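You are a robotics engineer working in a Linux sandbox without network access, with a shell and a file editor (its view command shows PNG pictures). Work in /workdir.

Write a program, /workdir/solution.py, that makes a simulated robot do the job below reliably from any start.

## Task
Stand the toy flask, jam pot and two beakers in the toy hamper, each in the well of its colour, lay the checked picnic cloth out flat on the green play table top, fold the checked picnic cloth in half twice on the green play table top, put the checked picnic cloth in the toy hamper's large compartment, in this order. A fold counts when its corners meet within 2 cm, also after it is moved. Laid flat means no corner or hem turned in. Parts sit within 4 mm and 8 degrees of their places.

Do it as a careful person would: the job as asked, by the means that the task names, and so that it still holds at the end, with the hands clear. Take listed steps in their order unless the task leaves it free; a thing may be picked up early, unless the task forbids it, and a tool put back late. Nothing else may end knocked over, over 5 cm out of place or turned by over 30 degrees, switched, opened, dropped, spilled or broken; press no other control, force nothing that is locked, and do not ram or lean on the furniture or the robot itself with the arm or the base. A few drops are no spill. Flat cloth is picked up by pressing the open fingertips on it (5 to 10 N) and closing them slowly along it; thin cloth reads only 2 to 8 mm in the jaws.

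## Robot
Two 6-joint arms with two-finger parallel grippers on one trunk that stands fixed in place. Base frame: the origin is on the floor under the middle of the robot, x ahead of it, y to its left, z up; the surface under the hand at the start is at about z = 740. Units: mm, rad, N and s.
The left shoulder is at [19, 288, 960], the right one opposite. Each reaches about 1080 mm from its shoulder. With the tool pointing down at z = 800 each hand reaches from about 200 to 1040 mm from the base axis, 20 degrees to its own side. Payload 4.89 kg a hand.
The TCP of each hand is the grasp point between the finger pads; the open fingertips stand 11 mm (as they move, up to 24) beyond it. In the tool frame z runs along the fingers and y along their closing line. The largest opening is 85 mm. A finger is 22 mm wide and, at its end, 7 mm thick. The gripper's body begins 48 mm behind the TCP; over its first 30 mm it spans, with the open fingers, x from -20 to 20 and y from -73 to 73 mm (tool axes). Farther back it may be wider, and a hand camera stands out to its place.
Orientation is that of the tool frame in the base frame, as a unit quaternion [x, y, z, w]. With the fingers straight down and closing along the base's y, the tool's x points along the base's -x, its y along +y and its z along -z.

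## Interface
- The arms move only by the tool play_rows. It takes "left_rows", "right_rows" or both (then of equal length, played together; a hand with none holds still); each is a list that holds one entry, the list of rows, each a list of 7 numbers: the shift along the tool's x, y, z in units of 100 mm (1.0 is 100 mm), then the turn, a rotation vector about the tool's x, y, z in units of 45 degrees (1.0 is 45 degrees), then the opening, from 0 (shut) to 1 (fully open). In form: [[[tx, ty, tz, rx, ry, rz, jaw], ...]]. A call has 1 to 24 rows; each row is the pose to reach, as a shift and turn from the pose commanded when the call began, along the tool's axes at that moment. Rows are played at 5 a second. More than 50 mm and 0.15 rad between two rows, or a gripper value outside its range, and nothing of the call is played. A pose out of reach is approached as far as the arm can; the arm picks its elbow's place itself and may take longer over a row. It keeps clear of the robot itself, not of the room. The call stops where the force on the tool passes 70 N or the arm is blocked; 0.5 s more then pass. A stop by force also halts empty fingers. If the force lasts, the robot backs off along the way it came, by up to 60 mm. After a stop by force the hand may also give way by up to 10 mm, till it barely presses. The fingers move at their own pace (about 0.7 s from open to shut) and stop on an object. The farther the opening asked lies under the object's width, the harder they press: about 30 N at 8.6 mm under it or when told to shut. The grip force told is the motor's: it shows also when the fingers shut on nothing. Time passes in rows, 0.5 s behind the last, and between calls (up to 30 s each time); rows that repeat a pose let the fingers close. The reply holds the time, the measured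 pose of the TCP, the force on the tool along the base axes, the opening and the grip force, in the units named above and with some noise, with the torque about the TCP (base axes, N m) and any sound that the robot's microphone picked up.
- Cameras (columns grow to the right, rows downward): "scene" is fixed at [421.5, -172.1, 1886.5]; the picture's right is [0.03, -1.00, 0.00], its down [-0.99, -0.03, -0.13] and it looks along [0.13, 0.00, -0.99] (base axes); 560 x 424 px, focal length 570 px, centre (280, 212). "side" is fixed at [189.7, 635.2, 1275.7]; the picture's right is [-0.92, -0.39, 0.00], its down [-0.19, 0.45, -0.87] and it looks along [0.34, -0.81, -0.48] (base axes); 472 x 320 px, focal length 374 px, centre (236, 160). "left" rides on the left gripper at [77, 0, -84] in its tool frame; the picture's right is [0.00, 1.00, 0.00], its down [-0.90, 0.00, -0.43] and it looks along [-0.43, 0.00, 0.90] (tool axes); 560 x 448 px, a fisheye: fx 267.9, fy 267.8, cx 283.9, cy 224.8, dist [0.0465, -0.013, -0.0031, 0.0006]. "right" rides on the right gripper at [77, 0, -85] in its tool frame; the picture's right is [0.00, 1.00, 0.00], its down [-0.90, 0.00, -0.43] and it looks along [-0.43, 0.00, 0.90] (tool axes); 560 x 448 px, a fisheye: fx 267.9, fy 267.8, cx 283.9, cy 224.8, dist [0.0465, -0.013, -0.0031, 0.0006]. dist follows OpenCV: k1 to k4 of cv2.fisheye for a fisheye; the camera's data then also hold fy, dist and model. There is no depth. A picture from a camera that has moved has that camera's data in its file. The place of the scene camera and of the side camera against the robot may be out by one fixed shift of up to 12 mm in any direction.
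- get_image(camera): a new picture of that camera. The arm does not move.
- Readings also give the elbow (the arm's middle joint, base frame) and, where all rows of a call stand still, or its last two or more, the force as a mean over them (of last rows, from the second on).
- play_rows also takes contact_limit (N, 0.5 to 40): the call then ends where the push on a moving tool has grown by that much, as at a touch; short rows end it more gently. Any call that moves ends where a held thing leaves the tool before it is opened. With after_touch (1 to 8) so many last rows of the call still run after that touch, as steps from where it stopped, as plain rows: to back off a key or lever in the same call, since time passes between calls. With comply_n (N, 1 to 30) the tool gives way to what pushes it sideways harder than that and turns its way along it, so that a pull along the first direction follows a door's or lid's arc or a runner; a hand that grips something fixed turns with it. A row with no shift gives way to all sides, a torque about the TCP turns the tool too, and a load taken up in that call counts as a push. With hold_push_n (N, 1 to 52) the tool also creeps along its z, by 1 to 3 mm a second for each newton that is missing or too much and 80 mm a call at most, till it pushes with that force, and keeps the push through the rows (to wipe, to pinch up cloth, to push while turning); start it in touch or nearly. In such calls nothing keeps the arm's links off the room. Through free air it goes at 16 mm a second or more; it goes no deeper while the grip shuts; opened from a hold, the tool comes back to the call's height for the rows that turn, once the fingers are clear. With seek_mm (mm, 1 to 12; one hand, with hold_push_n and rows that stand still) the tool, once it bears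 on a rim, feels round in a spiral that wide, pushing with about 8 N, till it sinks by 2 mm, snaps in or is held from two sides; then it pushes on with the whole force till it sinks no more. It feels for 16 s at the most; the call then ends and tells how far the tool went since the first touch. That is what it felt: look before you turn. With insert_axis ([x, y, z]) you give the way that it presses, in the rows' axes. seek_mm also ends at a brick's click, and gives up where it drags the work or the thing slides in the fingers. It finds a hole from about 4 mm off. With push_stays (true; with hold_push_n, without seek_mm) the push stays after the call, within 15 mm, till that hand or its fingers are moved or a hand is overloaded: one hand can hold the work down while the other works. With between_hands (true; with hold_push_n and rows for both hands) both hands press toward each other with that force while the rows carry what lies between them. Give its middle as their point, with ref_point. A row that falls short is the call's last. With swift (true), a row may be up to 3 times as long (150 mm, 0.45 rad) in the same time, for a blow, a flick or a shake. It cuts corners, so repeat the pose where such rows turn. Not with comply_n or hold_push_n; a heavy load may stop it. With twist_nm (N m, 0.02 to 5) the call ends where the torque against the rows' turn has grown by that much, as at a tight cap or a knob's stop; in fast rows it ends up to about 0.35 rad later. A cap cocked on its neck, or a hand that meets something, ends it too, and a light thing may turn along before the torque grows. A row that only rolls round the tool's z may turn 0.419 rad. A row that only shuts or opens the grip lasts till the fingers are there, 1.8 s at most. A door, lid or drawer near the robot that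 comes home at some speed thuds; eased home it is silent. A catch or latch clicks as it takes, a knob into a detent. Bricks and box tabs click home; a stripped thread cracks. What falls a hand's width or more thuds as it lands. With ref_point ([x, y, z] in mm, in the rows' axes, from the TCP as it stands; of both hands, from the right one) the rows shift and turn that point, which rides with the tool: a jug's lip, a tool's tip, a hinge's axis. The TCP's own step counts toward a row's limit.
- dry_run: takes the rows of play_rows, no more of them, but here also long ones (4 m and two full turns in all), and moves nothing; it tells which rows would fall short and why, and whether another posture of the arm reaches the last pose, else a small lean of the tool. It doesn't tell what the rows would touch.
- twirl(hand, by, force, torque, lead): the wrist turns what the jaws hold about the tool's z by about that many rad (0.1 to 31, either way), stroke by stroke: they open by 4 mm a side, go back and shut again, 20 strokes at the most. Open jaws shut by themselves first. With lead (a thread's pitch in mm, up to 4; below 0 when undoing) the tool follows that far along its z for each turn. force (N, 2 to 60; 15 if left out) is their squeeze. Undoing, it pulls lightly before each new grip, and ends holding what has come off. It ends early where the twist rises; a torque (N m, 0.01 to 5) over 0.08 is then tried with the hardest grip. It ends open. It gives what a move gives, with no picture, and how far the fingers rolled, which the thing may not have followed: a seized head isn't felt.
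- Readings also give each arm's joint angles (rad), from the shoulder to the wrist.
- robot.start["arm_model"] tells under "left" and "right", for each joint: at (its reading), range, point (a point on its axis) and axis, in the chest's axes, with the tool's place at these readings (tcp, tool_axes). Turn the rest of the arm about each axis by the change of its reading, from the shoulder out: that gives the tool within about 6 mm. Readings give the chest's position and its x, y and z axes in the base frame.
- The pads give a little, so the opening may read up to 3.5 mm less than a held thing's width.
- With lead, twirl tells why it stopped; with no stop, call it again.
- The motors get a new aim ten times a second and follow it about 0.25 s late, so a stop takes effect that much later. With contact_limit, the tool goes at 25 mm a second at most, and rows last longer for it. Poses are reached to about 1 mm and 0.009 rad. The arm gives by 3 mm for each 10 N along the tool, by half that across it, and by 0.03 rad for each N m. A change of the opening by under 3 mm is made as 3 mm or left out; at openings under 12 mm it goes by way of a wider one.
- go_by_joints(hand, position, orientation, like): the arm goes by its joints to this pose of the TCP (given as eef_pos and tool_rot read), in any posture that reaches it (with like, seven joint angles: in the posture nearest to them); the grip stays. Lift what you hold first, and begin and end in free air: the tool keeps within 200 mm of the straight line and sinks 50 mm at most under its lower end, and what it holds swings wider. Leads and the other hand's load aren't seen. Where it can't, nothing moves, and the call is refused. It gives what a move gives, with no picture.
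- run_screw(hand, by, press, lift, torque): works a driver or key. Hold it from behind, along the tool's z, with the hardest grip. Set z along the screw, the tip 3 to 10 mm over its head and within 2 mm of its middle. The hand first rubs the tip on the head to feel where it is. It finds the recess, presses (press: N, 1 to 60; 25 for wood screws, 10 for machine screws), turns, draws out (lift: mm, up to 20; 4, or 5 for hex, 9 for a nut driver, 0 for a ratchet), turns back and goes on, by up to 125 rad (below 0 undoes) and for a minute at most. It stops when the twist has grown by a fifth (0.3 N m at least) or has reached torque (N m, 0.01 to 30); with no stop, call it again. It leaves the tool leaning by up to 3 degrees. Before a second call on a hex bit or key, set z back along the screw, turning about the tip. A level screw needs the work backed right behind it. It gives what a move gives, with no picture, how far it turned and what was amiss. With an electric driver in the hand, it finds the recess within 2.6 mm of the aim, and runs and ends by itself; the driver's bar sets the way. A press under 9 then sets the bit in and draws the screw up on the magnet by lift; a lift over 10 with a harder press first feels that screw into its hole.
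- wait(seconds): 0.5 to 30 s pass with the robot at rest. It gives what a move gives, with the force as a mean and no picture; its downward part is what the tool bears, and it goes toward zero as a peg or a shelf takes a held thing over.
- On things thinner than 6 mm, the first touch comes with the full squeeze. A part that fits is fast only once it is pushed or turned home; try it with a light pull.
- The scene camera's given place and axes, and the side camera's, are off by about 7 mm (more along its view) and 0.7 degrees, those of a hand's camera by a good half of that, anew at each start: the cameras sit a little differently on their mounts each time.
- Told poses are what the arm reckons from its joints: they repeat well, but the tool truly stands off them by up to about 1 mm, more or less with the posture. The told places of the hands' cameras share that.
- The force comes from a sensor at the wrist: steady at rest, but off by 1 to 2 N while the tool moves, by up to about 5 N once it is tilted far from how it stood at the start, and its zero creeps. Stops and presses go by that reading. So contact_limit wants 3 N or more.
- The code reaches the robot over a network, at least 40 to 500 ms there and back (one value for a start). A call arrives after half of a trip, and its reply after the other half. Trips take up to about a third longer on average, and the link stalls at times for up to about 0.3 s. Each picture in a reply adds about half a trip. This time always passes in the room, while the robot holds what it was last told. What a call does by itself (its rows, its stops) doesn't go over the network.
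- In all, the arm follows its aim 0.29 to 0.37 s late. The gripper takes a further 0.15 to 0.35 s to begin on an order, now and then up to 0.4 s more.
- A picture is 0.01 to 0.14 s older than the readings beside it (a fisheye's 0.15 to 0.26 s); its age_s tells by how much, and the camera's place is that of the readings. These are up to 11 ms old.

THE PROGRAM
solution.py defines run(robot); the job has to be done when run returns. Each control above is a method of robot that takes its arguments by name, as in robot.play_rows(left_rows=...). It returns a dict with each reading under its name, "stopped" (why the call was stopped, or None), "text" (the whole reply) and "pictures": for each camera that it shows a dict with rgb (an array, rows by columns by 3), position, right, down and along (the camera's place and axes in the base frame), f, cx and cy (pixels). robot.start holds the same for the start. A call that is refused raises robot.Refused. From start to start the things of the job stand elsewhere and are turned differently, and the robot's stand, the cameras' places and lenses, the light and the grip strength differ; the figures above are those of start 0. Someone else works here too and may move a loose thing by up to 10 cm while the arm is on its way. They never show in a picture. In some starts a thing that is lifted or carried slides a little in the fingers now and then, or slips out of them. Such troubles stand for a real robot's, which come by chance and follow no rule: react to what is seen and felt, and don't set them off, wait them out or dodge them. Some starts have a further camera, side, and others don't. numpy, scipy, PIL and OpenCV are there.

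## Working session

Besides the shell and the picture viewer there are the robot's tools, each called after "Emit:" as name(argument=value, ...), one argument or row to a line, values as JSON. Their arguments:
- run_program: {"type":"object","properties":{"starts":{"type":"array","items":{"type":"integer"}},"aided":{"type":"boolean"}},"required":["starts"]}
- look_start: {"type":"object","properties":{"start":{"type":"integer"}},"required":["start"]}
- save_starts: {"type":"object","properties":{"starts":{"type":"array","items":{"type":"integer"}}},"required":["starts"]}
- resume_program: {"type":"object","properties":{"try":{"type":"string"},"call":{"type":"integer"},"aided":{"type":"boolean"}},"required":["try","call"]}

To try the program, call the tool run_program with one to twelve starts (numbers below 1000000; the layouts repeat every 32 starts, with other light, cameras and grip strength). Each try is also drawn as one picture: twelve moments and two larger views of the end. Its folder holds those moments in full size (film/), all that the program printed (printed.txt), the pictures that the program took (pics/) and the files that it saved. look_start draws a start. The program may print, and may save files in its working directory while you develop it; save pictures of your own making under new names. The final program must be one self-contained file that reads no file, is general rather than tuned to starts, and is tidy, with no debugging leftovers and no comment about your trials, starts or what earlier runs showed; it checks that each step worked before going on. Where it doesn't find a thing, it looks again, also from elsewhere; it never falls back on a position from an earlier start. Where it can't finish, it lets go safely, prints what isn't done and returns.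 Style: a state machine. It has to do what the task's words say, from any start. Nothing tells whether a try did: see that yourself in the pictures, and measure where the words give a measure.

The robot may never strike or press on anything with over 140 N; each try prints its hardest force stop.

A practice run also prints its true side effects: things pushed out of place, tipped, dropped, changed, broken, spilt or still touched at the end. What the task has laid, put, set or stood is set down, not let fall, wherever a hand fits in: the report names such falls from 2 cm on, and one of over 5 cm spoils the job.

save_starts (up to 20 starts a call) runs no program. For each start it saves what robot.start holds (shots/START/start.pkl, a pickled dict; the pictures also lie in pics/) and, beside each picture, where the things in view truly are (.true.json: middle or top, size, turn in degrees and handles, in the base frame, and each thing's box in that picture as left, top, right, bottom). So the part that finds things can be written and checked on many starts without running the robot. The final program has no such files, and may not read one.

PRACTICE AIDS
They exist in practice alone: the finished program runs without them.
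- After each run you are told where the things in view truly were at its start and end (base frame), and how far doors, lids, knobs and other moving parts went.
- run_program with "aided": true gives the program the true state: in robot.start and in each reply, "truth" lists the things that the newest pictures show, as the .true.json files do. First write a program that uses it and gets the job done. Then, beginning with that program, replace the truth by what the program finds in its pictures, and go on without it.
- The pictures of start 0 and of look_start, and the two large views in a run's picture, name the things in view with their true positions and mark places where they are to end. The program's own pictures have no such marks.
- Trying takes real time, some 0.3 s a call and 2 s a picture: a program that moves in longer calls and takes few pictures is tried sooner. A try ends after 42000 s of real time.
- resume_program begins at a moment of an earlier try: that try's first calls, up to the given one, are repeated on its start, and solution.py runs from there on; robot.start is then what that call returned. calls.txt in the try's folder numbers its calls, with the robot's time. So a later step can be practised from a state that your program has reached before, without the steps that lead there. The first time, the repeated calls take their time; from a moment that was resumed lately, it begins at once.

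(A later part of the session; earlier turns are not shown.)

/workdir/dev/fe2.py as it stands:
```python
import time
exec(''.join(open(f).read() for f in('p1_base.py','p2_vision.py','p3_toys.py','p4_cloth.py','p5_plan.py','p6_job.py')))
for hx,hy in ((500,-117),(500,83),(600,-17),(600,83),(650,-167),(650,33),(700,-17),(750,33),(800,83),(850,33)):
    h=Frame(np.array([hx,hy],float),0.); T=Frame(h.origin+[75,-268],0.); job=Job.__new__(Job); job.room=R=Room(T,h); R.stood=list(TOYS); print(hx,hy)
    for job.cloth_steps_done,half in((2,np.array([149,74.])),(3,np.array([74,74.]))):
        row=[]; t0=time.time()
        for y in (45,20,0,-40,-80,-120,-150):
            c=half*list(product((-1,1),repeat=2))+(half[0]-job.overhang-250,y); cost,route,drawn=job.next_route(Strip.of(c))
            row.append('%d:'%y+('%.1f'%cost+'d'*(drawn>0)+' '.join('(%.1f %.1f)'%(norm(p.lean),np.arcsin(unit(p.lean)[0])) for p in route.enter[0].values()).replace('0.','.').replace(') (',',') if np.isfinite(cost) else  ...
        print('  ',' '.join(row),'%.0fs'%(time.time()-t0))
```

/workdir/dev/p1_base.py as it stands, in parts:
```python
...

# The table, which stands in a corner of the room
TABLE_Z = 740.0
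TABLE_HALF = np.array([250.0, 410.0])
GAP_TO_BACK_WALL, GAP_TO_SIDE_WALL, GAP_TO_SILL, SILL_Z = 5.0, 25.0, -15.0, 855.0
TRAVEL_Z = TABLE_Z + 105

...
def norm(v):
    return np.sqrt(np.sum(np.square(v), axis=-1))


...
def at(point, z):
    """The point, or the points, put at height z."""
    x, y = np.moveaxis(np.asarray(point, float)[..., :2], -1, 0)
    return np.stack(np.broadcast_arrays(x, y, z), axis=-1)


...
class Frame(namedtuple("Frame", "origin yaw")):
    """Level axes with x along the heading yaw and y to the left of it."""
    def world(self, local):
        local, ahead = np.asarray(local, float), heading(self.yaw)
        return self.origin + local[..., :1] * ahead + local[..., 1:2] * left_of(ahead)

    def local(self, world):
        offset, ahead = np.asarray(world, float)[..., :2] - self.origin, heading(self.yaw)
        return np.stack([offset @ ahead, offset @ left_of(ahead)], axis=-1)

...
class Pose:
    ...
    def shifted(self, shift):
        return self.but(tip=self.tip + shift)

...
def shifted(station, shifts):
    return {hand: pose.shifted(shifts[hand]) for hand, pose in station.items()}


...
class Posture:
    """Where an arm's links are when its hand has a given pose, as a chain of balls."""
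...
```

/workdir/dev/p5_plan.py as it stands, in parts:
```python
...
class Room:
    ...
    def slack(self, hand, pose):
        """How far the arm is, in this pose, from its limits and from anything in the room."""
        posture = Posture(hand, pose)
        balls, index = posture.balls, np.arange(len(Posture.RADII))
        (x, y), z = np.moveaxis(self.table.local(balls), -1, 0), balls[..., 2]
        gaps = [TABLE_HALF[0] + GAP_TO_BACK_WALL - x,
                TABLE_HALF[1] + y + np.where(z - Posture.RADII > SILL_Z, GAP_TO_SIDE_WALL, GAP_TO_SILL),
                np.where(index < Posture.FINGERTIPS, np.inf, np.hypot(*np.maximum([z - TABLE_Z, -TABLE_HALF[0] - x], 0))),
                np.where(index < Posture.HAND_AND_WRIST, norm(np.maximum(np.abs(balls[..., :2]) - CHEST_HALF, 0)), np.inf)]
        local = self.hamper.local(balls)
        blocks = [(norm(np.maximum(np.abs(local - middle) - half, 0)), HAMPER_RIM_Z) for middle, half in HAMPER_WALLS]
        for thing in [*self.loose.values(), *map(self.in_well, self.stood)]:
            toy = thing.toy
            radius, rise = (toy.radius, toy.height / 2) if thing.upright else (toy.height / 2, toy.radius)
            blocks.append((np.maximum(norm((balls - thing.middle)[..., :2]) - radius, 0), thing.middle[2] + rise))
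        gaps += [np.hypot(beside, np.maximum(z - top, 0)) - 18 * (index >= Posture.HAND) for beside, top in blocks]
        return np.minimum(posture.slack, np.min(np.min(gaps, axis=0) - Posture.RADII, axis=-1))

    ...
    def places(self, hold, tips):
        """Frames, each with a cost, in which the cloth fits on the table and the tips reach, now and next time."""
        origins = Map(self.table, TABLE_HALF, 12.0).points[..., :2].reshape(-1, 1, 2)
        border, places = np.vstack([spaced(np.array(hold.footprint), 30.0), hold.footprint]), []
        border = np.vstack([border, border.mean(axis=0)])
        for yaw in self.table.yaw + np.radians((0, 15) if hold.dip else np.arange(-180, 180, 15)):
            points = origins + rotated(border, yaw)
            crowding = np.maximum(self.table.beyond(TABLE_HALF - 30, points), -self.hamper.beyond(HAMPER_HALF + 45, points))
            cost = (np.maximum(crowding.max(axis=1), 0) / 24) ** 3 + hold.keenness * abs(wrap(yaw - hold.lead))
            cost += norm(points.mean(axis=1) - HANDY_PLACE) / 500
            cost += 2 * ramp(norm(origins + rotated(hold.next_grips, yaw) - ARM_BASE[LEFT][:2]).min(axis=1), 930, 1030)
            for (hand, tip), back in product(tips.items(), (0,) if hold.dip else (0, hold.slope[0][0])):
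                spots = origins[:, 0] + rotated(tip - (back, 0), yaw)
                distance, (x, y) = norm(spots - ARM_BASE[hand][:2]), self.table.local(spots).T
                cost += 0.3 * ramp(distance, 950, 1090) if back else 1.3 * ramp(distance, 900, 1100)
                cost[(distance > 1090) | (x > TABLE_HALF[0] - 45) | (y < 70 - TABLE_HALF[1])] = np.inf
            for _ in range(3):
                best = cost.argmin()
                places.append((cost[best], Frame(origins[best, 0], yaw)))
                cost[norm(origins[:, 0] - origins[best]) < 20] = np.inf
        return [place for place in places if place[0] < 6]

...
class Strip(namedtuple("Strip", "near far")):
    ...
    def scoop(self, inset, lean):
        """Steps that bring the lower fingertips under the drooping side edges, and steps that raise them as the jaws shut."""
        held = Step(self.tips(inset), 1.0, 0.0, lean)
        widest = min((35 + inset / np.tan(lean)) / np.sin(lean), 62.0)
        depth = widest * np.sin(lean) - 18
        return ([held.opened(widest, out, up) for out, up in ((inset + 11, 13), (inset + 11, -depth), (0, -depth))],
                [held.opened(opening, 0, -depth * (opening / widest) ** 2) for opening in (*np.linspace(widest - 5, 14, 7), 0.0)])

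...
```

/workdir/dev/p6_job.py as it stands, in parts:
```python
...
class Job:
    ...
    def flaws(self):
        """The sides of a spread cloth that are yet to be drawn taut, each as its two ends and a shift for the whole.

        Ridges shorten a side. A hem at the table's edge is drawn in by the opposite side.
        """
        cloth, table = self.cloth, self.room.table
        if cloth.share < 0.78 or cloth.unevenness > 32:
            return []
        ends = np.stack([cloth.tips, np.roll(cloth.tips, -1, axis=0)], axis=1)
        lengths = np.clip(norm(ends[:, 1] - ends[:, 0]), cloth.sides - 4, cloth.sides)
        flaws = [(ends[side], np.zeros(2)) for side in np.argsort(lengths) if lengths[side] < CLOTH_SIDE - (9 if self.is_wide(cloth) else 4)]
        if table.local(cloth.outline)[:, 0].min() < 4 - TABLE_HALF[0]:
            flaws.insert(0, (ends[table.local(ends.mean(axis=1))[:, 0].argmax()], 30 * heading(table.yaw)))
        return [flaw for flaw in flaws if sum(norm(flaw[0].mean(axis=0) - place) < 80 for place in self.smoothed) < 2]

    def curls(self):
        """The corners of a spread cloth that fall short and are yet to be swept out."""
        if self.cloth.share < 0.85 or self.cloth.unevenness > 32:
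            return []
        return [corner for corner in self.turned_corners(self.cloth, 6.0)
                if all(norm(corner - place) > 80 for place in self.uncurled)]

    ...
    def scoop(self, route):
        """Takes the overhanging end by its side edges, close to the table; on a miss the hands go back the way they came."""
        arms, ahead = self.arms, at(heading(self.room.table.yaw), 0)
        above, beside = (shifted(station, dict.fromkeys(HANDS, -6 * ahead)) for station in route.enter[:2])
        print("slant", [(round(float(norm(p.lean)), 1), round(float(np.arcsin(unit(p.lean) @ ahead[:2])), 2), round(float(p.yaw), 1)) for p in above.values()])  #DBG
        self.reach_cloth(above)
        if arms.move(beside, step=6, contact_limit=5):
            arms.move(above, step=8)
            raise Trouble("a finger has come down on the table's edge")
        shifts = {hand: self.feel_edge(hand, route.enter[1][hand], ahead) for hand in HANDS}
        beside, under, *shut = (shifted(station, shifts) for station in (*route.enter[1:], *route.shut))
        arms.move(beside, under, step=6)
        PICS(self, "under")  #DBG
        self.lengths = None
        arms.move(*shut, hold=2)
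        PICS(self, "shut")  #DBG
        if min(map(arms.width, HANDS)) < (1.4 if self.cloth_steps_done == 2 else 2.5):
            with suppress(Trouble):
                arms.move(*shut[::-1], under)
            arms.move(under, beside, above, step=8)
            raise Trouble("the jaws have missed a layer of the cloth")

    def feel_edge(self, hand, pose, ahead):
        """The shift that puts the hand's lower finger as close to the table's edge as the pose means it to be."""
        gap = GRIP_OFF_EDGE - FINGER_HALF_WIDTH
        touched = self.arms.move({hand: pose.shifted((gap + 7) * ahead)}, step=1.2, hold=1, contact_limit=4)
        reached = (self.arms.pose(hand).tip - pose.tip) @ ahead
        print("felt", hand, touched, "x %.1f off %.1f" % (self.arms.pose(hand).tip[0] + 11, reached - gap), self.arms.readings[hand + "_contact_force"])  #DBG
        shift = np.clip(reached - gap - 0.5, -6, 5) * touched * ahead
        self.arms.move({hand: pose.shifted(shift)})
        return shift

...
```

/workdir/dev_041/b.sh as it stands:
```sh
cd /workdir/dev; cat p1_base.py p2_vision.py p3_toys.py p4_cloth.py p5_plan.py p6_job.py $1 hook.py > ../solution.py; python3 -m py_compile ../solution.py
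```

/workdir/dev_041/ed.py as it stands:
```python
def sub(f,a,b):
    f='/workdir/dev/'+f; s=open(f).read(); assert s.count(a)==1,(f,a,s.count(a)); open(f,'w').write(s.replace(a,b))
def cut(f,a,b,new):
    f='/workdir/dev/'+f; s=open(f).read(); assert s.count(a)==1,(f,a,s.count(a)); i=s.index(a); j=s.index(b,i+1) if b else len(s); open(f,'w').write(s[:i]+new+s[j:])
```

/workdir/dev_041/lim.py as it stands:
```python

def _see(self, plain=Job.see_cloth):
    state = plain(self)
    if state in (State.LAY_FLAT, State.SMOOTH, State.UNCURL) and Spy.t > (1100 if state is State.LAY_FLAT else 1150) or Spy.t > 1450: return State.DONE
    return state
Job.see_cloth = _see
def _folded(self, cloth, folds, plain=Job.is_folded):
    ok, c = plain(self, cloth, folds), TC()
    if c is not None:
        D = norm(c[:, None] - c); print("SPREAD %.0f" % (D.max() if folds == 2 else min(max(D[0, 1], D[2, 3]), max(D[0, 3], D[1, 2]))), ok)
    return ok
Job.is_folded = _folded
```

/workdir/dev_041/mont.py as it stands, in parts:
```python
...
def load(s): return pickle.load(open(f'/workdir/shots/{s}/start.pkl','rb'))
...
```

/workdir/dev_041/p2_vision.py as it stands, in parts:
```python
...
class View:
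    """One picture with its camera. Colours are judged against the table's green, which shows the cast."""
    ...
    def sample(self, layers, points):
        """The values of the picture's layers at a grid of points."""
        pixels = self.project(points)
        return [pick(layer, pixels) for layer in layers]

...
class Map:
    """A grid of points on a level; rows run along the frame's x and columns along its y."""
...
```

```bash
cd /workdir/dev; cat > nb.py <<'E'
import pickle,json,glob
exec(''.join(open(f).read() for f in('p1_base.py','p2_vision.py')))
from PIL import Image
ims=[]
for s in (0,24,14,15,4,2,12,5):
    st=pickle.load(open(f'/workdir/shots/{s}/start.pkl','rb')); v=View(st['pictures']['scene'],np.zeros(6))
    tj=json.load(open(glob.glob(f'/workdir/shots/{s}/pics/*scene.true.json')[0])); tj=tj if isinstance(tj,list) else tj.get('things',tj)
    t=[t for t in tj if t['name'].startswith('green')][0]; T=Frame(np.array((t.get('top') or t.get('middle'))[:2],float),0.)
    g=Map(Frame(T.world((-150,330)),0.),(450,300),2.5); im=np.stack(v.sample([v.rgb[...,k] for k in range(3)],g.points),-1).astype(np.uint8).copy()
    for x in (-250,-300,-350,-400): r=int((x+150+450)/2.5); im[r,::4]=(255,0,0)
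    for y in (410,450): c=int((y-330+300)/2.5); im[::4,c]=(0,0,255)
    ims.append(im[::-1,::-1])
Image.fromarray(np.vstack([np.hstack(ims[:4]),np.hstack(ims[4:])])).save('m.png')
E
python3 nb.py
```

```text
(no output)
```

View /workdir/dev/m.png

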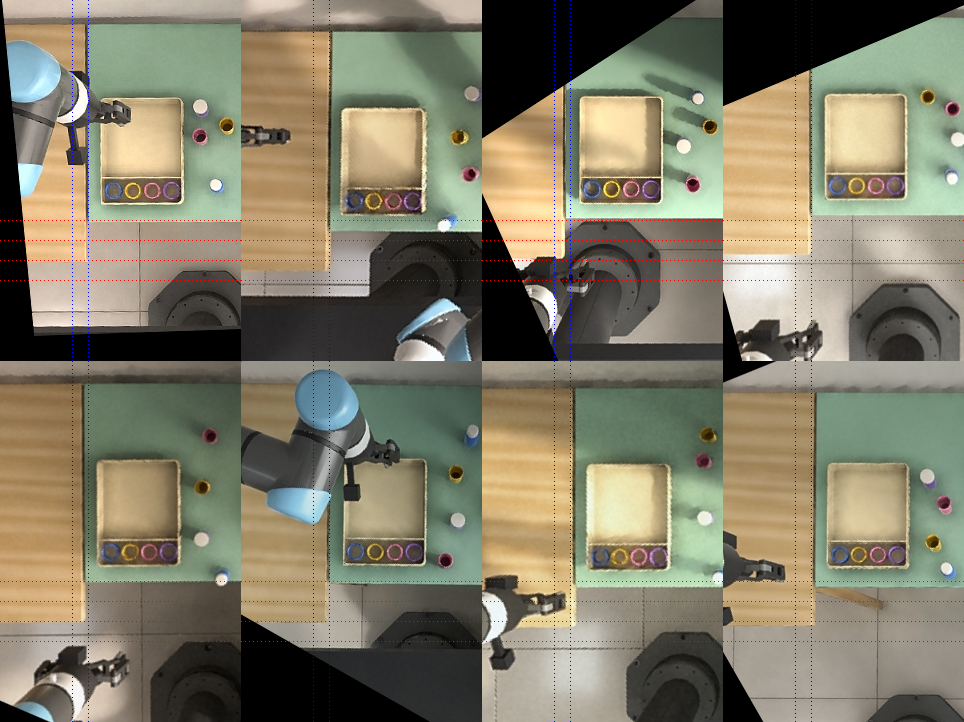

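```bash
cd /workdir/dev; cat > ed9.py <<'E'
from ed import *
sub('p1_base.py','''# The table, which stands in a corner of the room
''','''# The table, which stands in a corner of the room, with a deeper one to its left
''')
sub('p1_base.py','TRAVEL_Z = TABLE_Z + 105','NEIGHBOUR_CORNER = np.array([-355.0, 408.0])\nTRAVEL_Z = TABLE_Z + 105')
sub('p5_plan.py','''                np.where(index < Posture.HAND_AND_WRIST,''','''                norm(at(np.maximum(NEIGHBOUR_CORNER - self.table.local(balls), 0), np.maximum(z - TABLE_Z, 0))) - 8,
                np.where(index < Posture.HAND_AND_WRIST,''')
sub('p5_plan.py','''((inset + 11, 13), (inset + 11, -depth), (0, -depth))]''','''((inset + 11, 13), (inset + 11, -12), (inset + 11, -depth),
                                                                (0, -depth))]''')
sub('p6_job.py','''        beside, under, *shut = (shifted(station, shifts) for station in (*route.enter[1:], *route.shut))''','''        beside, under, *shut = (shifted(station, shifts) for station in (*route.enter[2:], *route.shut))''')
sub('p6_job.py','pose.shifted((gap + 7) * ahead)','pose.shifted((gap + 11) * ahead)')
sub('p6_job.py','np.clip(reached - gap - 0.5, -6, 5)','np.clip(reached - gap - 0.5, -6, 8)')
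E
python3 ed9.py; python3 fe2.py | sed -n '1~3p;2~3p' | cut -c1-150
```

```text
500 -117
   45:0.7(.7 .2,1.1 .2) 20:0.7(.6 .2,1.1 .2) 0:0.7(.6 .2,1.1 .2) -40:0.6(.6 .2,1.1 .2) -80:0.9(.7 .2,.9 .3) -120:1.1(.7 .2,.8 .2) -150:1.4(.7 .2,.7 .2
500 83
   45:1.4(.7 .2,.8 -.5) 20:1.3(.8 .2,.8 -.5) 0:1.1(.9 .2,.8 -.5) -40:1.4(.7 .2,.8 -.5) -80:2.1d(.7 .2,.8 -.5) -120:- -150:- 6s
600 -17
   45:0.7(.7 .1,1.1 .2) 20:0.5(.9 .3,1.1 .2) 0:0.4(.9 .2,1.1 .2) -40:0.4(1.0 .3,1.1 .2) -80:1.0(.9 .3,.9 .3) -120:1.2(.8 .2,.8 .2) -150:1.4(.8 .2,.7 .
600 83
   45:1.0(.7 .1,.9 .1) 20:0.8(.9 .3,.9 .1) 0:0.7(.9 .2,.9 .1) -40:0.6(1.0 .2,.9 .2) -80:1.0(1.0 .3,.8 .2) -120:1.3(1.0 .3,.6 .2) -150:- 5s
650 -167
   45:0.9d(.7 .0,1.1 .2) 20:1.1d(.7 .1,1.1 .2) 0:0.7(.9 .3,1.1 .2) -40:0.9d(.8 .3,1.1 .2) -80:1.4d(.7 .2,.9 .3) -120:- -150:- 18s
650 33
   45:0.8(.7 .0,1.1 .2) 20:0.6(.8 .1,1.1 .2) 0:0.4(.9 .2,1.1 .2) -40:0.5(1.0 .2,1.1 .3) -80:0.9(1.0 .3,.9 .3) -120:1.3(.9 .2,.6 .2) -150:1.6d(1.0 .3,.
700 -17
   45:0.7(.7 .0,1.1 .2) 20:0.8d(.8 .1,1.1 .2) 0:0.4(.9 .1,1.1 .2) -40:0.5(1.0 .2,1.1 .3) -80:1.1(.9 .2,.9 .3) -120:1.5d(.9 .2,.7 .3) -150:1.9d(1.0 .3,
750 33
   45:1.0d(.7 .0,1.1 .2) 20:0.9d(.8 .0,1.0 .2) 0:0.7(.8 .0,1.0 .2) -40:0.8(1.0 .2,.9 .2) -80:1.2(1.0 .2,.8 .3) -120:1.6d(1.0 .2,.6 .3) -150:- 11s
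800 83
   45:1.4d(.7 .0,1.0 .3) 20:1.3d(.8 .0,.9 .1) 0:0.9(1.0 .3,.9 .1) -40:1.0(1.0 .2,.8 .2) -80:1.4(1.0 .2,.6 .2) -120:- -150:- 14s
850 33
   45:- 20:- 0:1.1d(1.0 .3,.9 .2) -40:1.2d(1.0 .2,.8 .2) -80:- -120:- -150:- 27s
```

```bash
cd /workdir/dev; cat p4_cloth.py; cat L.sh; sh L.sh 041 108 | cut -c1-260 | head -50
```

```text
# ---------------------------------------------------------------------------------------- the cloth

Corner = namedtuple("Corner", "index point sides angle sureness")


class Cloth:
    """The cloth's outline as one view shows it, counter-clockwise, and what can be told from that outline."""

    PITCH = 1.25

    def __init__(self, view, table, hamper, z=TABLE_Z + 2):
        self.view, self.z = view, z
        self.grid = grid = Map(table, TABLE_HALF + 60, self.PITCH, z)
        red, straw, green, clear, self.shade = view.sample(
            [view.colour("red"), view.colour("straw"), view.green, view.clear, view.red], grid.points)
        checks = cv2.morphologyEx((red * clear > 0.5).astype(np.uint8), cv2.MORPH_OPEN, self.brush(2))
        body = cv2.morphologyEx(checks, cv2.MORPH_CLOSE, self.brush(13))
        body = self.largest(cv2.morphologyEx(body, cv2.MORPH_OPEN, self.brush(4)))
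        # The pale checks along the outline can be told only from the table's green and the hamper's straw.
        near = cv2.dilate(body, self.brush(16))
        ground = (green > 0.5) | ((straw > 0.5) & (hamper.beyond(HAMPER_HALF, grid.points) < 20) & (body == 0))
        doubtful = cv2.dilate(cv2.erode((1 - near) & ~ground, self.brush(4)), self.brush(18))
        on_table = Frame(table.world((-5, 0)), table.yaw).beyond(TABLE_HALF - (7, 12), grid.points) < 0
        mask = (body | near & (on_table | 1 - doubtful)) & ~ground & (clear > 0.5)
        self.mask = self.largest(cv2.morphologyEx(mask, cv2.MORPH_OPEN, self.brush(2)))
        self.share = float(self.mask.sum()) * (self.PITCH / CLOTH_SIDE) ** 2
        self.seen = self.share > 0.04
        if not self.seen:
            return
        self.whole = clear[cv2.dilate(self.mask, self.brush(5)) > 0].min() > 0.5
        contour = cv2.findContours(self.mask, cv2.RETR_EXTERNAL, cv2.CHAIN_APPROX_NONE)[0][0][:, 0, ::-1]
        self.outline = spaced(grid.world(contour), 1.05)
        self.centre = grid.world(np.argwhere(self.mask).mean(axis=0))
        inner = cv2.erode(self.mask, self.brush(2)) > 0
        self.spots, self.whiteness = grid.points[inner][:, :2], np.exp(-self.shade[inner])

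    def brush(self, radius):
        return cv2.getStructuringElement(cv2.MORPH_ELLIPSE, (2 * int(radius / self.PITCH) + 1,) * 2)

    @staticmethod
    def largest(mask):
        contours = cv2.findContours(mask, cv2.RETR_EXTERNAL, cv2.CHAIN_APPROX_SIMPLE)[0]
        return cv2.drawContours(0 * mask, sorted(contours, key=cv2.contourArea)[-1:], -1, 1, -1)

    def depth(self, point):
        """How far inside the outline the point lies."""
        return cv2.pointPolygonTest(self.outline.astype(np.float32), tuple(map(float, point[:2])), True)

    def has_moved(self, view):
        """Whether the view shows checks where the cloth wasn't."""
        red, = view.sample([view.colour("red")], self.grid.points)
        stray = (red > 0.5) & (cv2.dilate(self.mask, self.brush(12)) == 0) & (norm(self.grid.points - view.position) < 240)
        return stray.sum() * self.PITCH ** 2 > 700

    def slid(self, view, corners, expected):
        """How far two neighbouring corners have slid, going by the outline next to them; else the expected shift."""
        middle, outline = corners.mean(axis=0), self.outline[::3]
        near = norm(outline - middle) < 125
        inward = left_of(unit(np.roll(outline, -2, axis=0) - np.roll(outline, 2, axis=0)))[near]
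        green = cv2.GaussianBlur(view.sample([view.green], self.grid.points)[0], (0, 0), 1.5)
        shifts = Map(Frame(expected, 0.0), (30, 30), 1.5).points[..., :2].reshape(-1, 1, 2)
        best = (0.15, expected + 0 * corners)
        for swing in np.arange(-0.12, 0.121, 0.02):
            inner, outer = (pick(green, self.grid.cells(
                middle + shifts + rotated(outline[near] + way * inward - middle, swing))[..., ::-1]) for way in (2, -2))
            scores = np.mean(outer - inner, axis=1) - 0.3 * abs(swing)
            if scores.max() > best[0]:
                best = (scores.max(), middle + shifts[scores.argmax()] + rotated(corners - middle, swing) - corners)
        print("slid %.2f" % best[0], best[1].round(1).tolist())  #DBG
        return best[1]

    def bulge(self, other, inset):
        """How far the cloth rises above its lower parts, counting what lies that far inside its outline.

        A spot's height is the level at which the other view agrees best with this one.
        """
        def blurred(layer, width=2.5):
            return cv2.GaussianBlur(layer, (0, 0), width)

        points, scores = Map(Frame(self.centre, 0.0), (180, 180), 2.0).points, []
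        for level in self.z + np.arange(-8, 40):
            shades = (view.sample([view.red], at(points, level))[0] for view in (self.view, other))
            one, two = (shade - blurred(shade, 6) for shade in shades)
            scores.append(blurred(one * two) / np.sqrt(blurred(one * one) * blurred(two * two) + 1e-5))
        inside = pick(cv2.erode(self.mask, self.brush(inset)), self.grid.cells(points)[..., ::-1]) > 0.5
        heights = np.argmax(scores, axis=0)[inside & (np.max(scores, axis=0) > 0.75)]
        return np.ptp(np.percentile(heights, (15, 99.5))) if heights.size else 0.0

    def hem_likeness(self, points, direction):
        """1 where the checks run along the direction, as they do at a hem; -1 where they cross it diagonally."""
        near = norm(self.spots - points.mean(axis=0)) < 24
        spots, whiteness = self.spots[near], self.whiteness[near]
        if len(spots) < 50:
            return 0.0
        angles = np.linspace(0, np.pi, 36, endpoint=False)
        waves = np.exp(2j * np.pi / CHECK_PERIOD * spots @ heading(bearing(direction) + angles).T)
        power = np.abs((whiteness - whiteness.mean()) @ waves) ** 4
        return float(power @ np.cos(4 * angles) / power.sum())

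    def corner_at(self, index):
        """The outline's corner at that point, with how surely it is one of the cloth's own four."""
        runs = [self.outline[(index + way * np.arange(5, 40)) % len(self.outline)] for way in (-1, 1)]
        sides = np.array([unit(np.polyfit(np.arange(len(run)), run, 1)[0]) for run in runs])
        angle = np.arccos(np.clip(sides[0] @ sides[1], -1, 1))
        point = self.outline[index]
        if 0.6 < angle < 2.2:
            sharp = crossing([run.mean(axis=0) for run in runs], sides)
            point = sharp if norm(sharp - point) < 7 else point
        hems = np.mean([self.hem_likeness(run, side) for run, side in zip(runs, sides)])
        return Corner(index, point, sides, angle, ramp(abs(angle - np.pi / 2), 0.5, 0.2) * ramp(hems, 0.0, 0.65))

    @cached_property
    def corners(self):
        outline = self.outline
        bend = wrap(bearing(np.roll(outline, -22, axis=0) - outline) - bearing(outline - np.roll(outline, 22, axis=0)))
        bend = np.mean([np.roll(bend, shift) for shift in range(-3, 4)], axis=0)
        corners = []
        while bend.max() > 0.5:
            corners.append(self.corner_at(int(bend.argmax())))
            bend[(corners[-1].index + np.arange(-24, 25)) % len(bend)] = 0
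        return corners

    def hem_between(self, one, other):
        """How surely the outline from one corner on to the other is a straight hem."""
        run = np.roll(self.outline, -one.index, axis=0)[:(other.index - one.index) % len(self.outline)]
        straight = ramp(np.abs((run - one.point) @ left_of(unit(other.point - one.point))).max(), 50, 22)
        if not straight:
            return 0.0
        hems = [self.hem_likeness(part, part[-1] - part[0]) for part in np.array_split(run, 7)[1:-1]]
        return straight * ramp(np.mean(hems), -0.1, 0.6)

    def shoulders(self):
        """The outline's length, and its widest point on either side of that line with the farther end and the width."""
        points = self.outline[::4]
        lengths = norm(points[:, None] - points)
        ends = [self.corner_at(4 * index) for index in np.unravel_index(lengths.argmax(), lengths.shape)]
        beside = (self.outline - ends[0].point) @ left_of(unit(ends[1].point - ends[0].point))
        apex = max(ends, key=lambda end: norm(end.point - self.centre))
        away = np.abs(norm(self.outline - apex.point) - 1.07 * CLOTH_SIDE)
        widest = [int(np.argmax(way * beside - 0.5 * away)) for way in (1, -1)]
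        return lengths.max(), [(apex, self.corner_at(index), abs(beside[index])) for index in widest]

    @cached_property
    def box(self):
        """The corners of the four-sided figure that fits the outline, in order round it."""
        box = cv2.boxPoints(cv2.minAreaRect(self.outline.astype(np.float32))).astype(float)
        for _ in range(2):
            ends = np.roll(box, -1, axis=0)
            aims = np.linspace(box, ends, 41, axis=1)[:, 3:-3]
            runs = self.outline[norm(aims[:, :, None] - self.outline).argmin(axis=-1)].astype(np.float32)
            lines = np.array([cv2.fitLine(run, cv2.DIST_HUBER, 0, 0.01, 0.01)[:, 0] for run in runs], float)
            if np.abs(np.sum(lines[:, :2] * unit(ends - box), axis=-1)).min() > 0.95:
                box = np.array([crossing(pair[:, 2:], pair[:, :2]) for pair in (lines[[i - 1, i]] for i in range(4))])
        return box

    @property
    def sides(self):
        """The lengths of the box's sides; each runs from the corner of its number to the next."""
        return norm(np.roll(self.box, -1, axis=0) - self.box)

    def stripes_along(self, side):
        """Points at even steps just inside that side of the box, and how much cloth the stripes count up to each."""
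        start, end = self.box[side], self.box[(side + 1) % 4]
        frame = Frame(start, bearing(end - start))
        inward = np.sign(frame.local(self.centre)[1])
        local = np.stack(np.meshgrid(np.arange(-20, norm(end - start) + 20), inward * np.arange(10.0, 31.0)), axis=-1)
        points = frame.world(local)
        points = points[:, pick(self.mask, self.grid.cells(points)[..., ::-1]).mean(axis=0) > 0.5]
        shade, steps = pick(self.shade, self.grid.cells(points)[..., ::-1]).mean(axis=0), np.arange(points.shape[1])
        waves = (shade - gaussian_filter1d(shade, 12)) * np.exp(-2j * np.pi * steps / CHECK_PERIOD)
        phases = np.angle(gaussian_filter1d(waves, 7, mode="constant"))[np.clip(steps, 12, len(steps) - 13)]
        ahead = np.unwrap(phases) * CHECK_PERIOD / (2 * np.pi)
        return points[0] - 10 * inward * left_of(heading(frame.yaw)), steps + ahead - ahead[0]

    @cached_property
    def middles(self):
        """The point of each side of the box that has as much cloth before it as behind it, wrinkles included."""
        return np.array([points[np.abs(counted - counted[-1] / 2).argmin()]
                         for points, counted in map(self.stripes_along, range(4))])

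    @cached_property
    def tips(self):
        """The points of the outline that reach farthest into the box's corners."""
        return self.outline[np.argmax(self.outline @ (self.box - self.box.mean(axis=0)).T, axis=0)]

    @property
    def unevenness(self):
        """How far the outline and the box stray from each other at the most."""
        distances = norm(np.vstack([self.box, spaced(self.box, 2.0)])[:, None] - self.outline)
        return max(distances.min(axis=0).max(), distances.min(axis=1).max())


def crossing(points, directions):
    """Where two lines meet."""
    normals = left_of(directions)
    return np.linalg.solve(normals, np.sum(normals * points, axis=-1))
python3 lz.py "$@" | sed 's/ o\[[^]]*\]//; s/ w[0-9./]*//; s/ under .*| up/ ..up/; s/\/1.0//g' | sed -E 's/ -?[0-9]+,-?[0-9]+,-?[0-9]+//g' | cut -c1-220

--- 108 >p25 .23^58
101s LAY 3/0.9  c0.9 @150 >p29 .33^38
151s LAY -/0.6  c0.7 @119 >p33 .38^29
202s LAY -/0.3 -/0.0  c2.6 @-180 str179 >p38 .35^35
261s LAY 0/0.0 -/0.0  c3.3 @-180 str198 >p43 .3^27
316s LAY 0/0.3 2/0.0  c3.3 @14 str280 >p48 .42^22
384s LAY 2/0.0  c0.6 @119 >p52 .33^28
433s LAY 2/0.0 -/0.1  c2.0 @-180 str186 >p57 .37^26
493s LAY 0/0.8 -/0.0  c3.5 @-180 str200 >p62 .29^36
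551s LAY 0/0.4 -/0.0  c3.1 @-165 !! stopped in row 9 (right hand): the held thing left the tool; the comma >p65 .22^50
612s LAY -/0.7  c0.9 @119 >p69 .3^48
663s LAY -/0.5  c0.6 @119 >p73 .35^37
715s LAY 2/0.7  c1.0 @119 >p77 .32^44
778s LAY 2/0.4 -/0.0  c2.9 @74 str247 >p82 .46^37
839s LAY 2/0.5 3/0.0  c3.0 @-165 str169 >p87 .68^31
897s LAY 1 -/0.9  c2.7 @0 str136 >p92 .8^25 237 u16 z21 P-1:70 >p93 .8^22 255 u15 z19 P-1 >p94 .82^23 254 u15 z21 P23 >p95 .85^16 244 u12 z13 P3- >p97 .86^14 239 u10 z13 P12 >p99 .87^14 239 u8 z13 P23 >p101 .86^14 239 u1
1078s LAY 2 1  c2.9 @0 w8.7 >p106 .95^17 282 u13 z15 P01 >p108 .96^16 291 u13 z15 U-:12 >p110 .96^16 288 u11 z14
1165s Not done: lay the cloth out flat; fold the cloth in half; fold the cloth in half again; put the cloth in the hamper.
```

```bash
cd /workdir/dev; cat > ed9.py <<'E'
from ed import *
sub('p5_plan.py','np.radians((0, 15) if hold.dip','np.radians((0, 15, 30) if hold.dip')
sub('p6_job.py','''        return [flaw for flaw in flaws if sum(norm(flaw[0].mean(axis=0) - place) < 80 for place in self.smoothed) < 2]''','''        pulls = 2 if cloth.share > 0.9 else 1
        return [flaw for flaw in flaws if sum(norm(flaw[0].mean(axis=0) - place) < 80 for place in self.smoothed) < pulls]''')
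sub('p6_job.py','if self.cloth.share < 0.85 or self.cloth.unevenness > 32:','if self.cloth.share < 0.92 or self.cloth.unevenness > 32:')
E
python3 ed9.py; sh b.sh lim.py; (timeout 500 python3 sim.py 2 24 > /tmp/s1.txt 2>&1 &  timeout 500 python3 sim.py 14 0 > /tmp/s2.txt 2>&1; wait); tail -n 22 /tmp/s1.txt | cut -c1-200; tail -n 22 /tmp/s2.txt | cut -c1-200
```

```text
2 [500  83] kite as flat half kite as flat half kite kite as flat half kite as flat half kite 1307s cpu172 [-0. 16.] costs 0.5@135 1.5@0 3.8@-90 0.3@0 2.2@0 3.9@-89 0.3@0 0.6@75 1.5@0 3.8@-89 0.3@0 2.
24 [ 500 -117] kite as flat half kite as flat half kite kite as flat half kite as 1143s cpu102 [-5. 10.] costs 0.9@150 2.2@0 4.8@-90 2.2@0 2.6@14 5.3@-90 2.2@0 0.9@74 2.1@0 2.6@14 2.2@0 2.5@14 ['-5. 3
14 [ 650 -167] kite as flat half kite as flat half kite kite as flat half kite as 1153s cpu170 [-8. 14.] costs 1.2@119 4.0@0 9.0@-180 2.7@0 5.1@15 8.5@-179 2.5@0 1.1@150 4.1@0 6.3@0 2.3@0 4.7@0 ['-5. 
0 [600  83] kite as flat half kite as flat half kite kite as flat half kite as flat half kite 1280s cpu130 [-1. 17.] costs 0.7@150 1.5@0 3.8@-90 0.3@0 1.5@0 3.8@-89 0.3@0 0.6@149 1.6@0 3.8@-89 0.3@0 1
```

```bash
cd /workdir/dev; cat sim.py; timeout 60 python3 sim.py -v 0 2>&1 | cut -c1-190 | grep -v "slid \|take\|set \|hamper\|in well" | sed -n 20,60p
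```

```text
# crude offline world: perfect motion, flat rendering, canned cloth behaviour. python3 sim.py [-v] starts...
import os,json,sys,time
exec(open('/workdir/solution.py').read())
os.makedirs("/tmp/s%d"%os.getpid(),exist_ok=True); os.chdir("/tmp/s%d"%os.getpid())
COL=dict(blue=(40,90,200),purple=(130,80,190),yellow=(220,185,40),pink=(225,110,165))
class Fake:
    class Refused(Exception): pass
    def __init__(s,n):
        s.start=pickle.load(open(f'/workdir/shots/{n}/start.pkl','rb')); s.st={k:v for k,v in s.start.items() if k!='pictures'}; s.st.update(text='',stopped=None)
        T=list({str(t.get('centre',t.get('top'))):t for c in('left','right','scene') for t in json.load(open(f'/workdir/shots/{n}/pics/000_{c}.true.json'))['things']}.values()); g=lambda nm:[t for t in T if t['name']==nm]
        s.table=Frame(np.array(g('green play table top')[0]['top'][:2]),0.); s.h=Frame(s.table.origin-[75,-268],0.); s.rng=np.random.default_rng(n)
        s.toys=[Sighting(toy,np.array(t['centre']),UP) for toy,t in zip(TOYS,g('toy flask')+g('toy jam pot')+g('toy beaker'))]; s.held=None
        if LIE: k=n%4; s.toys[k]=Sighting(TOYS[k],at(s.toys[k].middle,756.5),at(heading(s.rng.uniform(0,6.3)),0))
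        c=np.array(g('checked picnic cloth')[0]['centre'][:2]); s.cf=Frame(c,s.rng.uniform(0,6.3)); s.poly=np.array([(80,80),(20,80),(-50,50),(-75,0),(-60,-55),(0,-75),(55,-50),(80,20.)]); s.stage='heap'
        s.yaw={h:0. for h in HANDS}; s.hold={}; s.trail=[]; s.room=Room(s.table,s.h); s.worst=[99,99]; s.log=[]
        p=s.start['pictures']['right']; s.p=p; ax=np.column_stack([p[k] for k in('right','down','along')]); R0=s.R(RIGHT); s.M=R0.T@ax; s.m=R0.T@(np.array(p['position'])-s.st['right_eef_pos'])
        v=View(p,np.zeros(6)); v.axes=np.diag([1,1,-1.]); v.position=np.zeros(3); s.rays=v.on_level(np.moveaxis(np.mgrid[:448,:560][::-1],0,-1),-1)*[1,1,-1]
    def R(s,h): return Rotation.from_quat(s.st[h+'_tool_rot']).as_matrix()
    def tip(s,h): return np.array(s.st[h+'_eef_pos'])+24*s.R(h)[:,2]
    def play_rows(s,**kw):
        H=[h for h in HANDS if h+'_rows' in kw]; rows={h:np.array(kw[h+'_rows'][0]) for h in H}; p0={h:(np.array(s.st[h+'_eef_pos']),s.R(h)) for h in H}; stop=None; N=len(rows[H[0]]); assert 1<=N<=24
        for h in H:
            r=np.vstack([np.zeros(7),rows[h]]); rs=Rotation.from_rotvec(r[:,3:6]*np.pi/4)
            if norm(np.diff(r[:,:3],axis=0)).max()>(1.5 if kw.get('swift') else .5) or (rs[:-1].inv()*rs[1:]).magnitude().max()>.15 or r[:,6].min()<0 or r[:,6].max()>1: raise s.Refused('step')
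        s.st['time_s']+=.9+4*('hold_push_n' in kw)
        for i in range(N):
            for h in H:
                old=s.R(h); op=s.tip(h); R=p0[h][1]@turn(rows[h][i,3:6]*np.pi/4); s.st[h+'_eef_pos']=p0[h][0]+p0[h][1]@rows[h][i,:3]*100; s.st[h+'_tool_rot']=Rotation.from_matrix(R).as_quat()
                s.yaw[h]-=Rotation.from_matrix(old.T@R).as_rotvec()[2]; s.st[h+'_joint angles']=[-SIDE[h]*s.yaw[h],0]; w=rows[h][i,6]*85; tip=s.tip(h); dt=max(.2,norm(tip-op)/25*('contact_limit' in kw))
                if h==RIGHT:
                    if s.held is None and 20<w<31:
                        for k,t in enumerate(s.toys):
                            if norm(t.level(t.toy.grip_at)-tip)<18: s.held=(k,(t.middle-tip)@R,t.axis@R)
                    if s.held:
                        k,m,a=s.held; t=s.toys[k]=s.toys[k]._replace(middle=tip+R@m,axis=R@a)
                        if w>36: s.held=None
                        else: w=2*t.toy.radius-.3
                        if 'contact_limit' in kw and t.level(0)[2]<floor_under(t.middle,s.h)+2: stop='as was asked'
                if w==0 and tip[2]<775 and h not in s.hold and s.st[h+'_width']>5: s.hold[h]=1; s.trail=[]
                if w==0 and 'hold_push_n' in kw and not s.hold and i and s.stage=='flat':
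                    k=norm(s.cf.world(s.poly)-tip[:2]).argmin(); s.poly[k]+=.85*(s.cf.local(tip)-s.cf.local(op))
                if w>10 and h in s.hold:
                    if all(k in H for k in s.hold): s.drop(); s.hold={}
                    else: del s.hold[h]
                s.st[h+'_width']=2. if h in s.hold else w
            s.st['time_s']+=dt
            if 'hold_push_n' in kw and abs(w-60)<.1:
                fr=Frame(np.mean([s.tip(h)[:2] for h in H],0),bearing(s.tip(H[0])-s.tip(H[1])) if len(H)==2 else bearing(s.R(H[0])[:,1]))
                if s.fr: s.cf=Frame(fr.world(s.fr.local(s.cf.origin)),s.cf.yaw+fr.yaw-s.fr.yaw)
                s.fr=fr
            else: s.fr=None
            if s.hold and s.stage=='half': s.cf=s.cf._replace(origin=np.minimum(s.cf.origin,(s.tip(RIGHT)[0]+161,9999)))
            if s.hold: s.trail.append(np.mean([s.tip(h) for h in s.hold],0))
            if len(s.hold)==2 and 'contact_limit' in kw and norm(s.tip(LEFT)-s.tip(RIGHT))>(290 if s.stage=='kite' else 266)-sum(33*abs(s.R(h)[:,1]@unit(s.tip(LEFT)-s.tip(RIGHT)))**2 for h in HANDS): stop='as was asked'
            A=Arms.__new__(Arms); A.readings=s.st; A.asked={h:s.st[h+'_width'] for h in HANDS}; P=A.poses(); s.yaw={h:float(P[h].yaw) for h in HANDS}
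            if i%2 or i==N-1:
                w=[min(s.room.slack(h,P[h]) for h in H),gap_between(*(Posture(h,P[h]).balls for h in HANDS))]
                if min(w)<-3 and min(w)<min(s.worst): print('TIGHT',np.round(w),P[LEFT].numbers,P[RIGHT].numbers)
                s.worst=np.minimum(s.worst,w)
            if stop: break
        return dict(s.st,stopped=stop)
    def drop(s):
        m=s.trail[-1]; far=[p for p in s.trail if norm((p-m)[:2])>70]
        if not far: return
        lead=bearing(m-far[-1]); L=294
        if len(s.hold)==1: s.stage,o,P='kite',70,[(0,0),(-300,85),(-400,0),(-290,-95)]
        elif s.stage=='kite':
            a=.41; sg=s.rng.choice([1,-1]); s.stage,o='as',65; f=Frame(np.array([0,158.]),-a); P=f.world([(0,0),(-L,0),(-L,-L),(-L*np.tan(a),-L)]); f=Frame(np.array([0,158.]),a); P=np.array([(0,0),(-L,0),(-L,-L),(-L*np.tan(a),-L)])
            s.cf=Frame(Frame(m[:2]+o*heading(lead),lead).world((0,158*sg)),lead+a*sg); s.poly=P*[1,sg]; s.log.append(s.stage); return
        elif s.stage in('as','heap'): s.stage,o,P='flat',40,[(-20,L/2),(-L,L/2),(-L,-L/2),(-25,-L/2)]
        elif s.stage=='flat' and max(p[2] for p in s.trail)>950: o,P=22,[(0,L/2),(-L,L/2),(-L,-L/2),(0,-L/2)]
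        elif s.stage=='flat': s.stage,o,P='half',12,[(0,L/2),(-L/2,L/2),(-L/2,-L/2),(0,-L/2)]
        else: s.stage,o,P=dict(half='quarter').get(s.stage,'packed'),5,[(0,L/4),(-L/2,L/4),(-L/2,-L/4),(0,-L/4)]
        s.cf=Frame(m[:2]+o*heading(lead),lead+s.rng.normal()*.02); s.poly=np.array(P,float); s.log.append(s.stage)
    def get_image(s,camera):
        pass
        R=s.R(RIGHT); ax=R@s.M; pos=np.array(s.st['right_eef_pos'])+R@s.m; d=s.rays@ax.T; hit=lambda z:(pos+d*((z-pos[2])/np.minimum(d[...,2:],-1e-3)))[...,:2]
        im=np.full((448,560,3),150,np.uint8); g=hit(741); im[s.table.beyond(TABLE_HALF,g)<0]=(120,148,128)
        l=s.cf.local(g); mk=cv2.fillPoly(np.zeros((1000,1000),np.uint8),[np.round(s.poly+500).astype(np.int32)],1); c=pick(mk,np.clip(l+500,-5,1005))>.5
        cl=np.array([(200,200,200),(190,120,120),(170,45,45)])[((l//9.8)%2).sum(-1).astype(int)]
        if s.stage!='packed': im[c]=cl[c]
        im[(s.h.beyond(HAMPER_HALF,hit(770))<0)|(s.h.beyond(HAMPER_HALF,g)<0)]=(185,170,135)
        if s.stage=='packed': im[c]=cl[c]
        w=hit(758)
        for t in TOYS: im[np.abs(norm(w-s.h.world(t.well))-18.5)<1.3]=COL[t.colour]
        pic=dict(s.p,rgb=im,position=pos,right=ax[:,0],down=ax[:,1],along=ax[:,2]); v=View(pic,np.zeros(6))
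        for t in sorted(s.toys,key=lambda t:-norm(t.middle-pos)):
            lb=t.labels(v); im[lb==1]=COL[t.toy.colour]; im[lb==2]=205
        return dict(pictures={camera:pic},text='')
V='-v' in sys.argv; LIE='-l' in sys.argv
for n in [int(a) for a in sys.argv[1:] if a[0]!='-']:
    open('log.txt','w'); f=Fake(n); t0=time.time(); Spy.n=0; run(f); L=open('log.txt').read().split('\n')
    if V: builtins.print('\n'.join(l[:230] for l in L if '==' not in l))
    import re
    builtins.print(n,f.h.origin.astype(int),' '.join(f.log),'%ds'%f.st['time_s'],'cpu%d'%(time.time()-t0),np.round(f.worst),'costs',' '.join(m[1]+'@'+m[2] for l in L for m in [re.search(r'cost (\S+) swing \S+ lead (\S+)',l)] if m),[l[-110:] for l in L if 'While' in l or 'Error' in l or 'TIGHT' in l][:2],flush=True)
```

```bash
cd /workdir/dev; sed -i 's/^class Fake:/Cloth.bulge=lambda *a: 0.\nclass Fake:/' sim.py; sed -i 's/if w>10 and h in s.hold:/if w>10 and h in s.hold and s.stage=="half" and len(s.hold)==2 and len(H)==1: s.drop(); s.hold={}\n                if w>10 and h in s.hold:/' sim.py;  (timeout 500 python3 sim.py 2 24 > /tmp/s1.txt 2>&1 &  timeout 500 python3 sim.py 14 15 > /tmp/s2.txt 2>&1; wait); tail -n 22 /tmp/s1.txt | cut -c1-400; tail -n 22 /tmp/s2.txt | cut -c1-400
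```

```text
2 [500  83] kite as flat half quarter 779s cpu73 [-0. 18.] costs 0.5@135 1.5@0 3.8@-90 0.3@0 ['[196 p50 475s] While trying to put the cloth in the hamper: the jaws have missed a layer of the cloth', '[224 p57 542s] While trying to put the cloth in the hamper: the jaws have missed a layer of the cloth']
24 [ 500 -117] kite as flat half quarter 517s cpu46 [-5. 12.] costs 0.9@150 2.2@0 4.8@-90 2.2@0 ['-5. 38.] [ 318.  -349.4  740.8   -2.9    0.1   -0.6   62. ] [ 327.4 -475.6  748.4   -0.2    0.2    1.1   47.8]', '[196 p132 479s] While trying to put the cloth in the hamper: there is no free way for the hands']
14 [ 650 -167] kite as flat half quarter 803s cpu79 [-8. 14.] costs 1.2@119 4.0@0 9.0@-180 2.7@0 ['-5. 91.] [ 460.4 -346.4  746.4   -3.1    0.    -0.8   62. ] [ 477.7 -475.4  748.4   -0.2    0.2    1.1   47.8]', '-8. 94.] [ 685.4 -359.3  738.    -0.    -0.2   -0.6    0. ] [ 698.9 -464.6  751.    -2.9   -0.2    0.8    2. ]']
15 [850  33] kite as kite as kite as flat half quarter 1019s cpu124 [-1.  9.] costs 1.0@105 4.7@-90 0.8@104 4.6@-90 0.8@104 4.7@-90 6.6@-180 1.6@0 ['[271 p139 713s] While trying to put the cloth in the hamper: the jaws have missed a layer of the cloth', '[299 p146 780s] While trying to put the cloth in the hamper: the jaws have missed a layer of the cloth']
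```

```bash
cd /workdir/dev; sed -i 's/=2\. if h in s.hold else w/=3. if h in s.hold else w/' sim.py; (timeout 500 python3 sim.py -v 24 > /tmp/s1.txt 2>&1 &  timeout 500 python3 sim.py 2 > /tmp/s2.txt 2>&1; wait); grep -v "SEE\|TIGHT" /tmp/s1.txt | tail -n 26 | cut -c1-200; tail -n 22 /tmp/s2.txt | cut -c1-400
```

```text
[206 p52 495s] in well yellow beaker 0.3 0.91
[206 p52 495s] in well pink beaker 0.2 0.93
[206 p52 495s] hamper [[0.3, -0.4], [0.2, 0.5], [0.2, -0.2], [0.2, -0.0]]
[206 p52 495s] slant [(0.6, 0.2, 0.2), (1.1, 0.2, -0.2)]
[206 p52 495s] While trying to put the cloth in the hamper: there is no free way for the hands
[209 p53 500s] edge [ 325. -385.] overhang [29.1 27.6] [149.1 147.6]
[211 p54 503s] in well flask 0.5 0.97
[211 p54 503s] in well jam pot 0.5 0.98
[211 p54 503s] in well yellow beaker 0.3 0.91
[211 p54 503s] in well pink beaker 0.1 0.92
[211 p54 503s] hamper [[0.3, -0.4], [0.1, 0.5], [0.2, -0.2], [0.1, 0.0]]
[211 p54 503s] slant [(0.6, 0.2, 0.2), (1.1, 0.2, -0.2)]
[211 p54 503s] While trying to put the cloth in the hamper: there is no free way for the hands
[214 p55 508s] edge [ 325. -385.] overhang [29.1 27.6] [149.1 147.6]
[216 p56 511s] in well flask 0.4 0.96
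[216 p56 511s] in well jam pot 0.5 0.98
[216 p56 511s] in well yellow beaker 0.3 0.91
[216 p56 511s] in well pink beaker 0.0 0.92
[216 p56 511s] hamper [[0.2, -0.4], [0.2, 0.5], [0.2, -0.2], [0.0, 0.0]]
[216 p56 511s] slant [(0.6, 0.2, 0.2), (1.1, 0.2, -0.2)]
[216 p56 511s] While trying to put the cloth in the hamper: there is no free way for the hands
[219 p57 516s] edge [ 325. -385.] overhang [29.1 27.6] [149.1 147.6]
[220 p57 518s] Not done: put the cloth in the hamper.
[220 p57 518s] real 41

24 [ 500 -117] kite as flat half quarter 517s cpu41 [-5. 12.] costs 0.9@150 2.2@0 4.8@-90 2.2@0 ['-5. 38.] [ 318.  -349.4  740.8   -2.9    0.1   -0.6   62. ] [ 327.4 -475.6  748.4   -0.2    0.2    1.1
2 [500  83] kite as flat half quarter packed 498s cpu42 [-0. 18.] costs 0.5@135 1.5@0 3.8@-90 0.3@0 []
```

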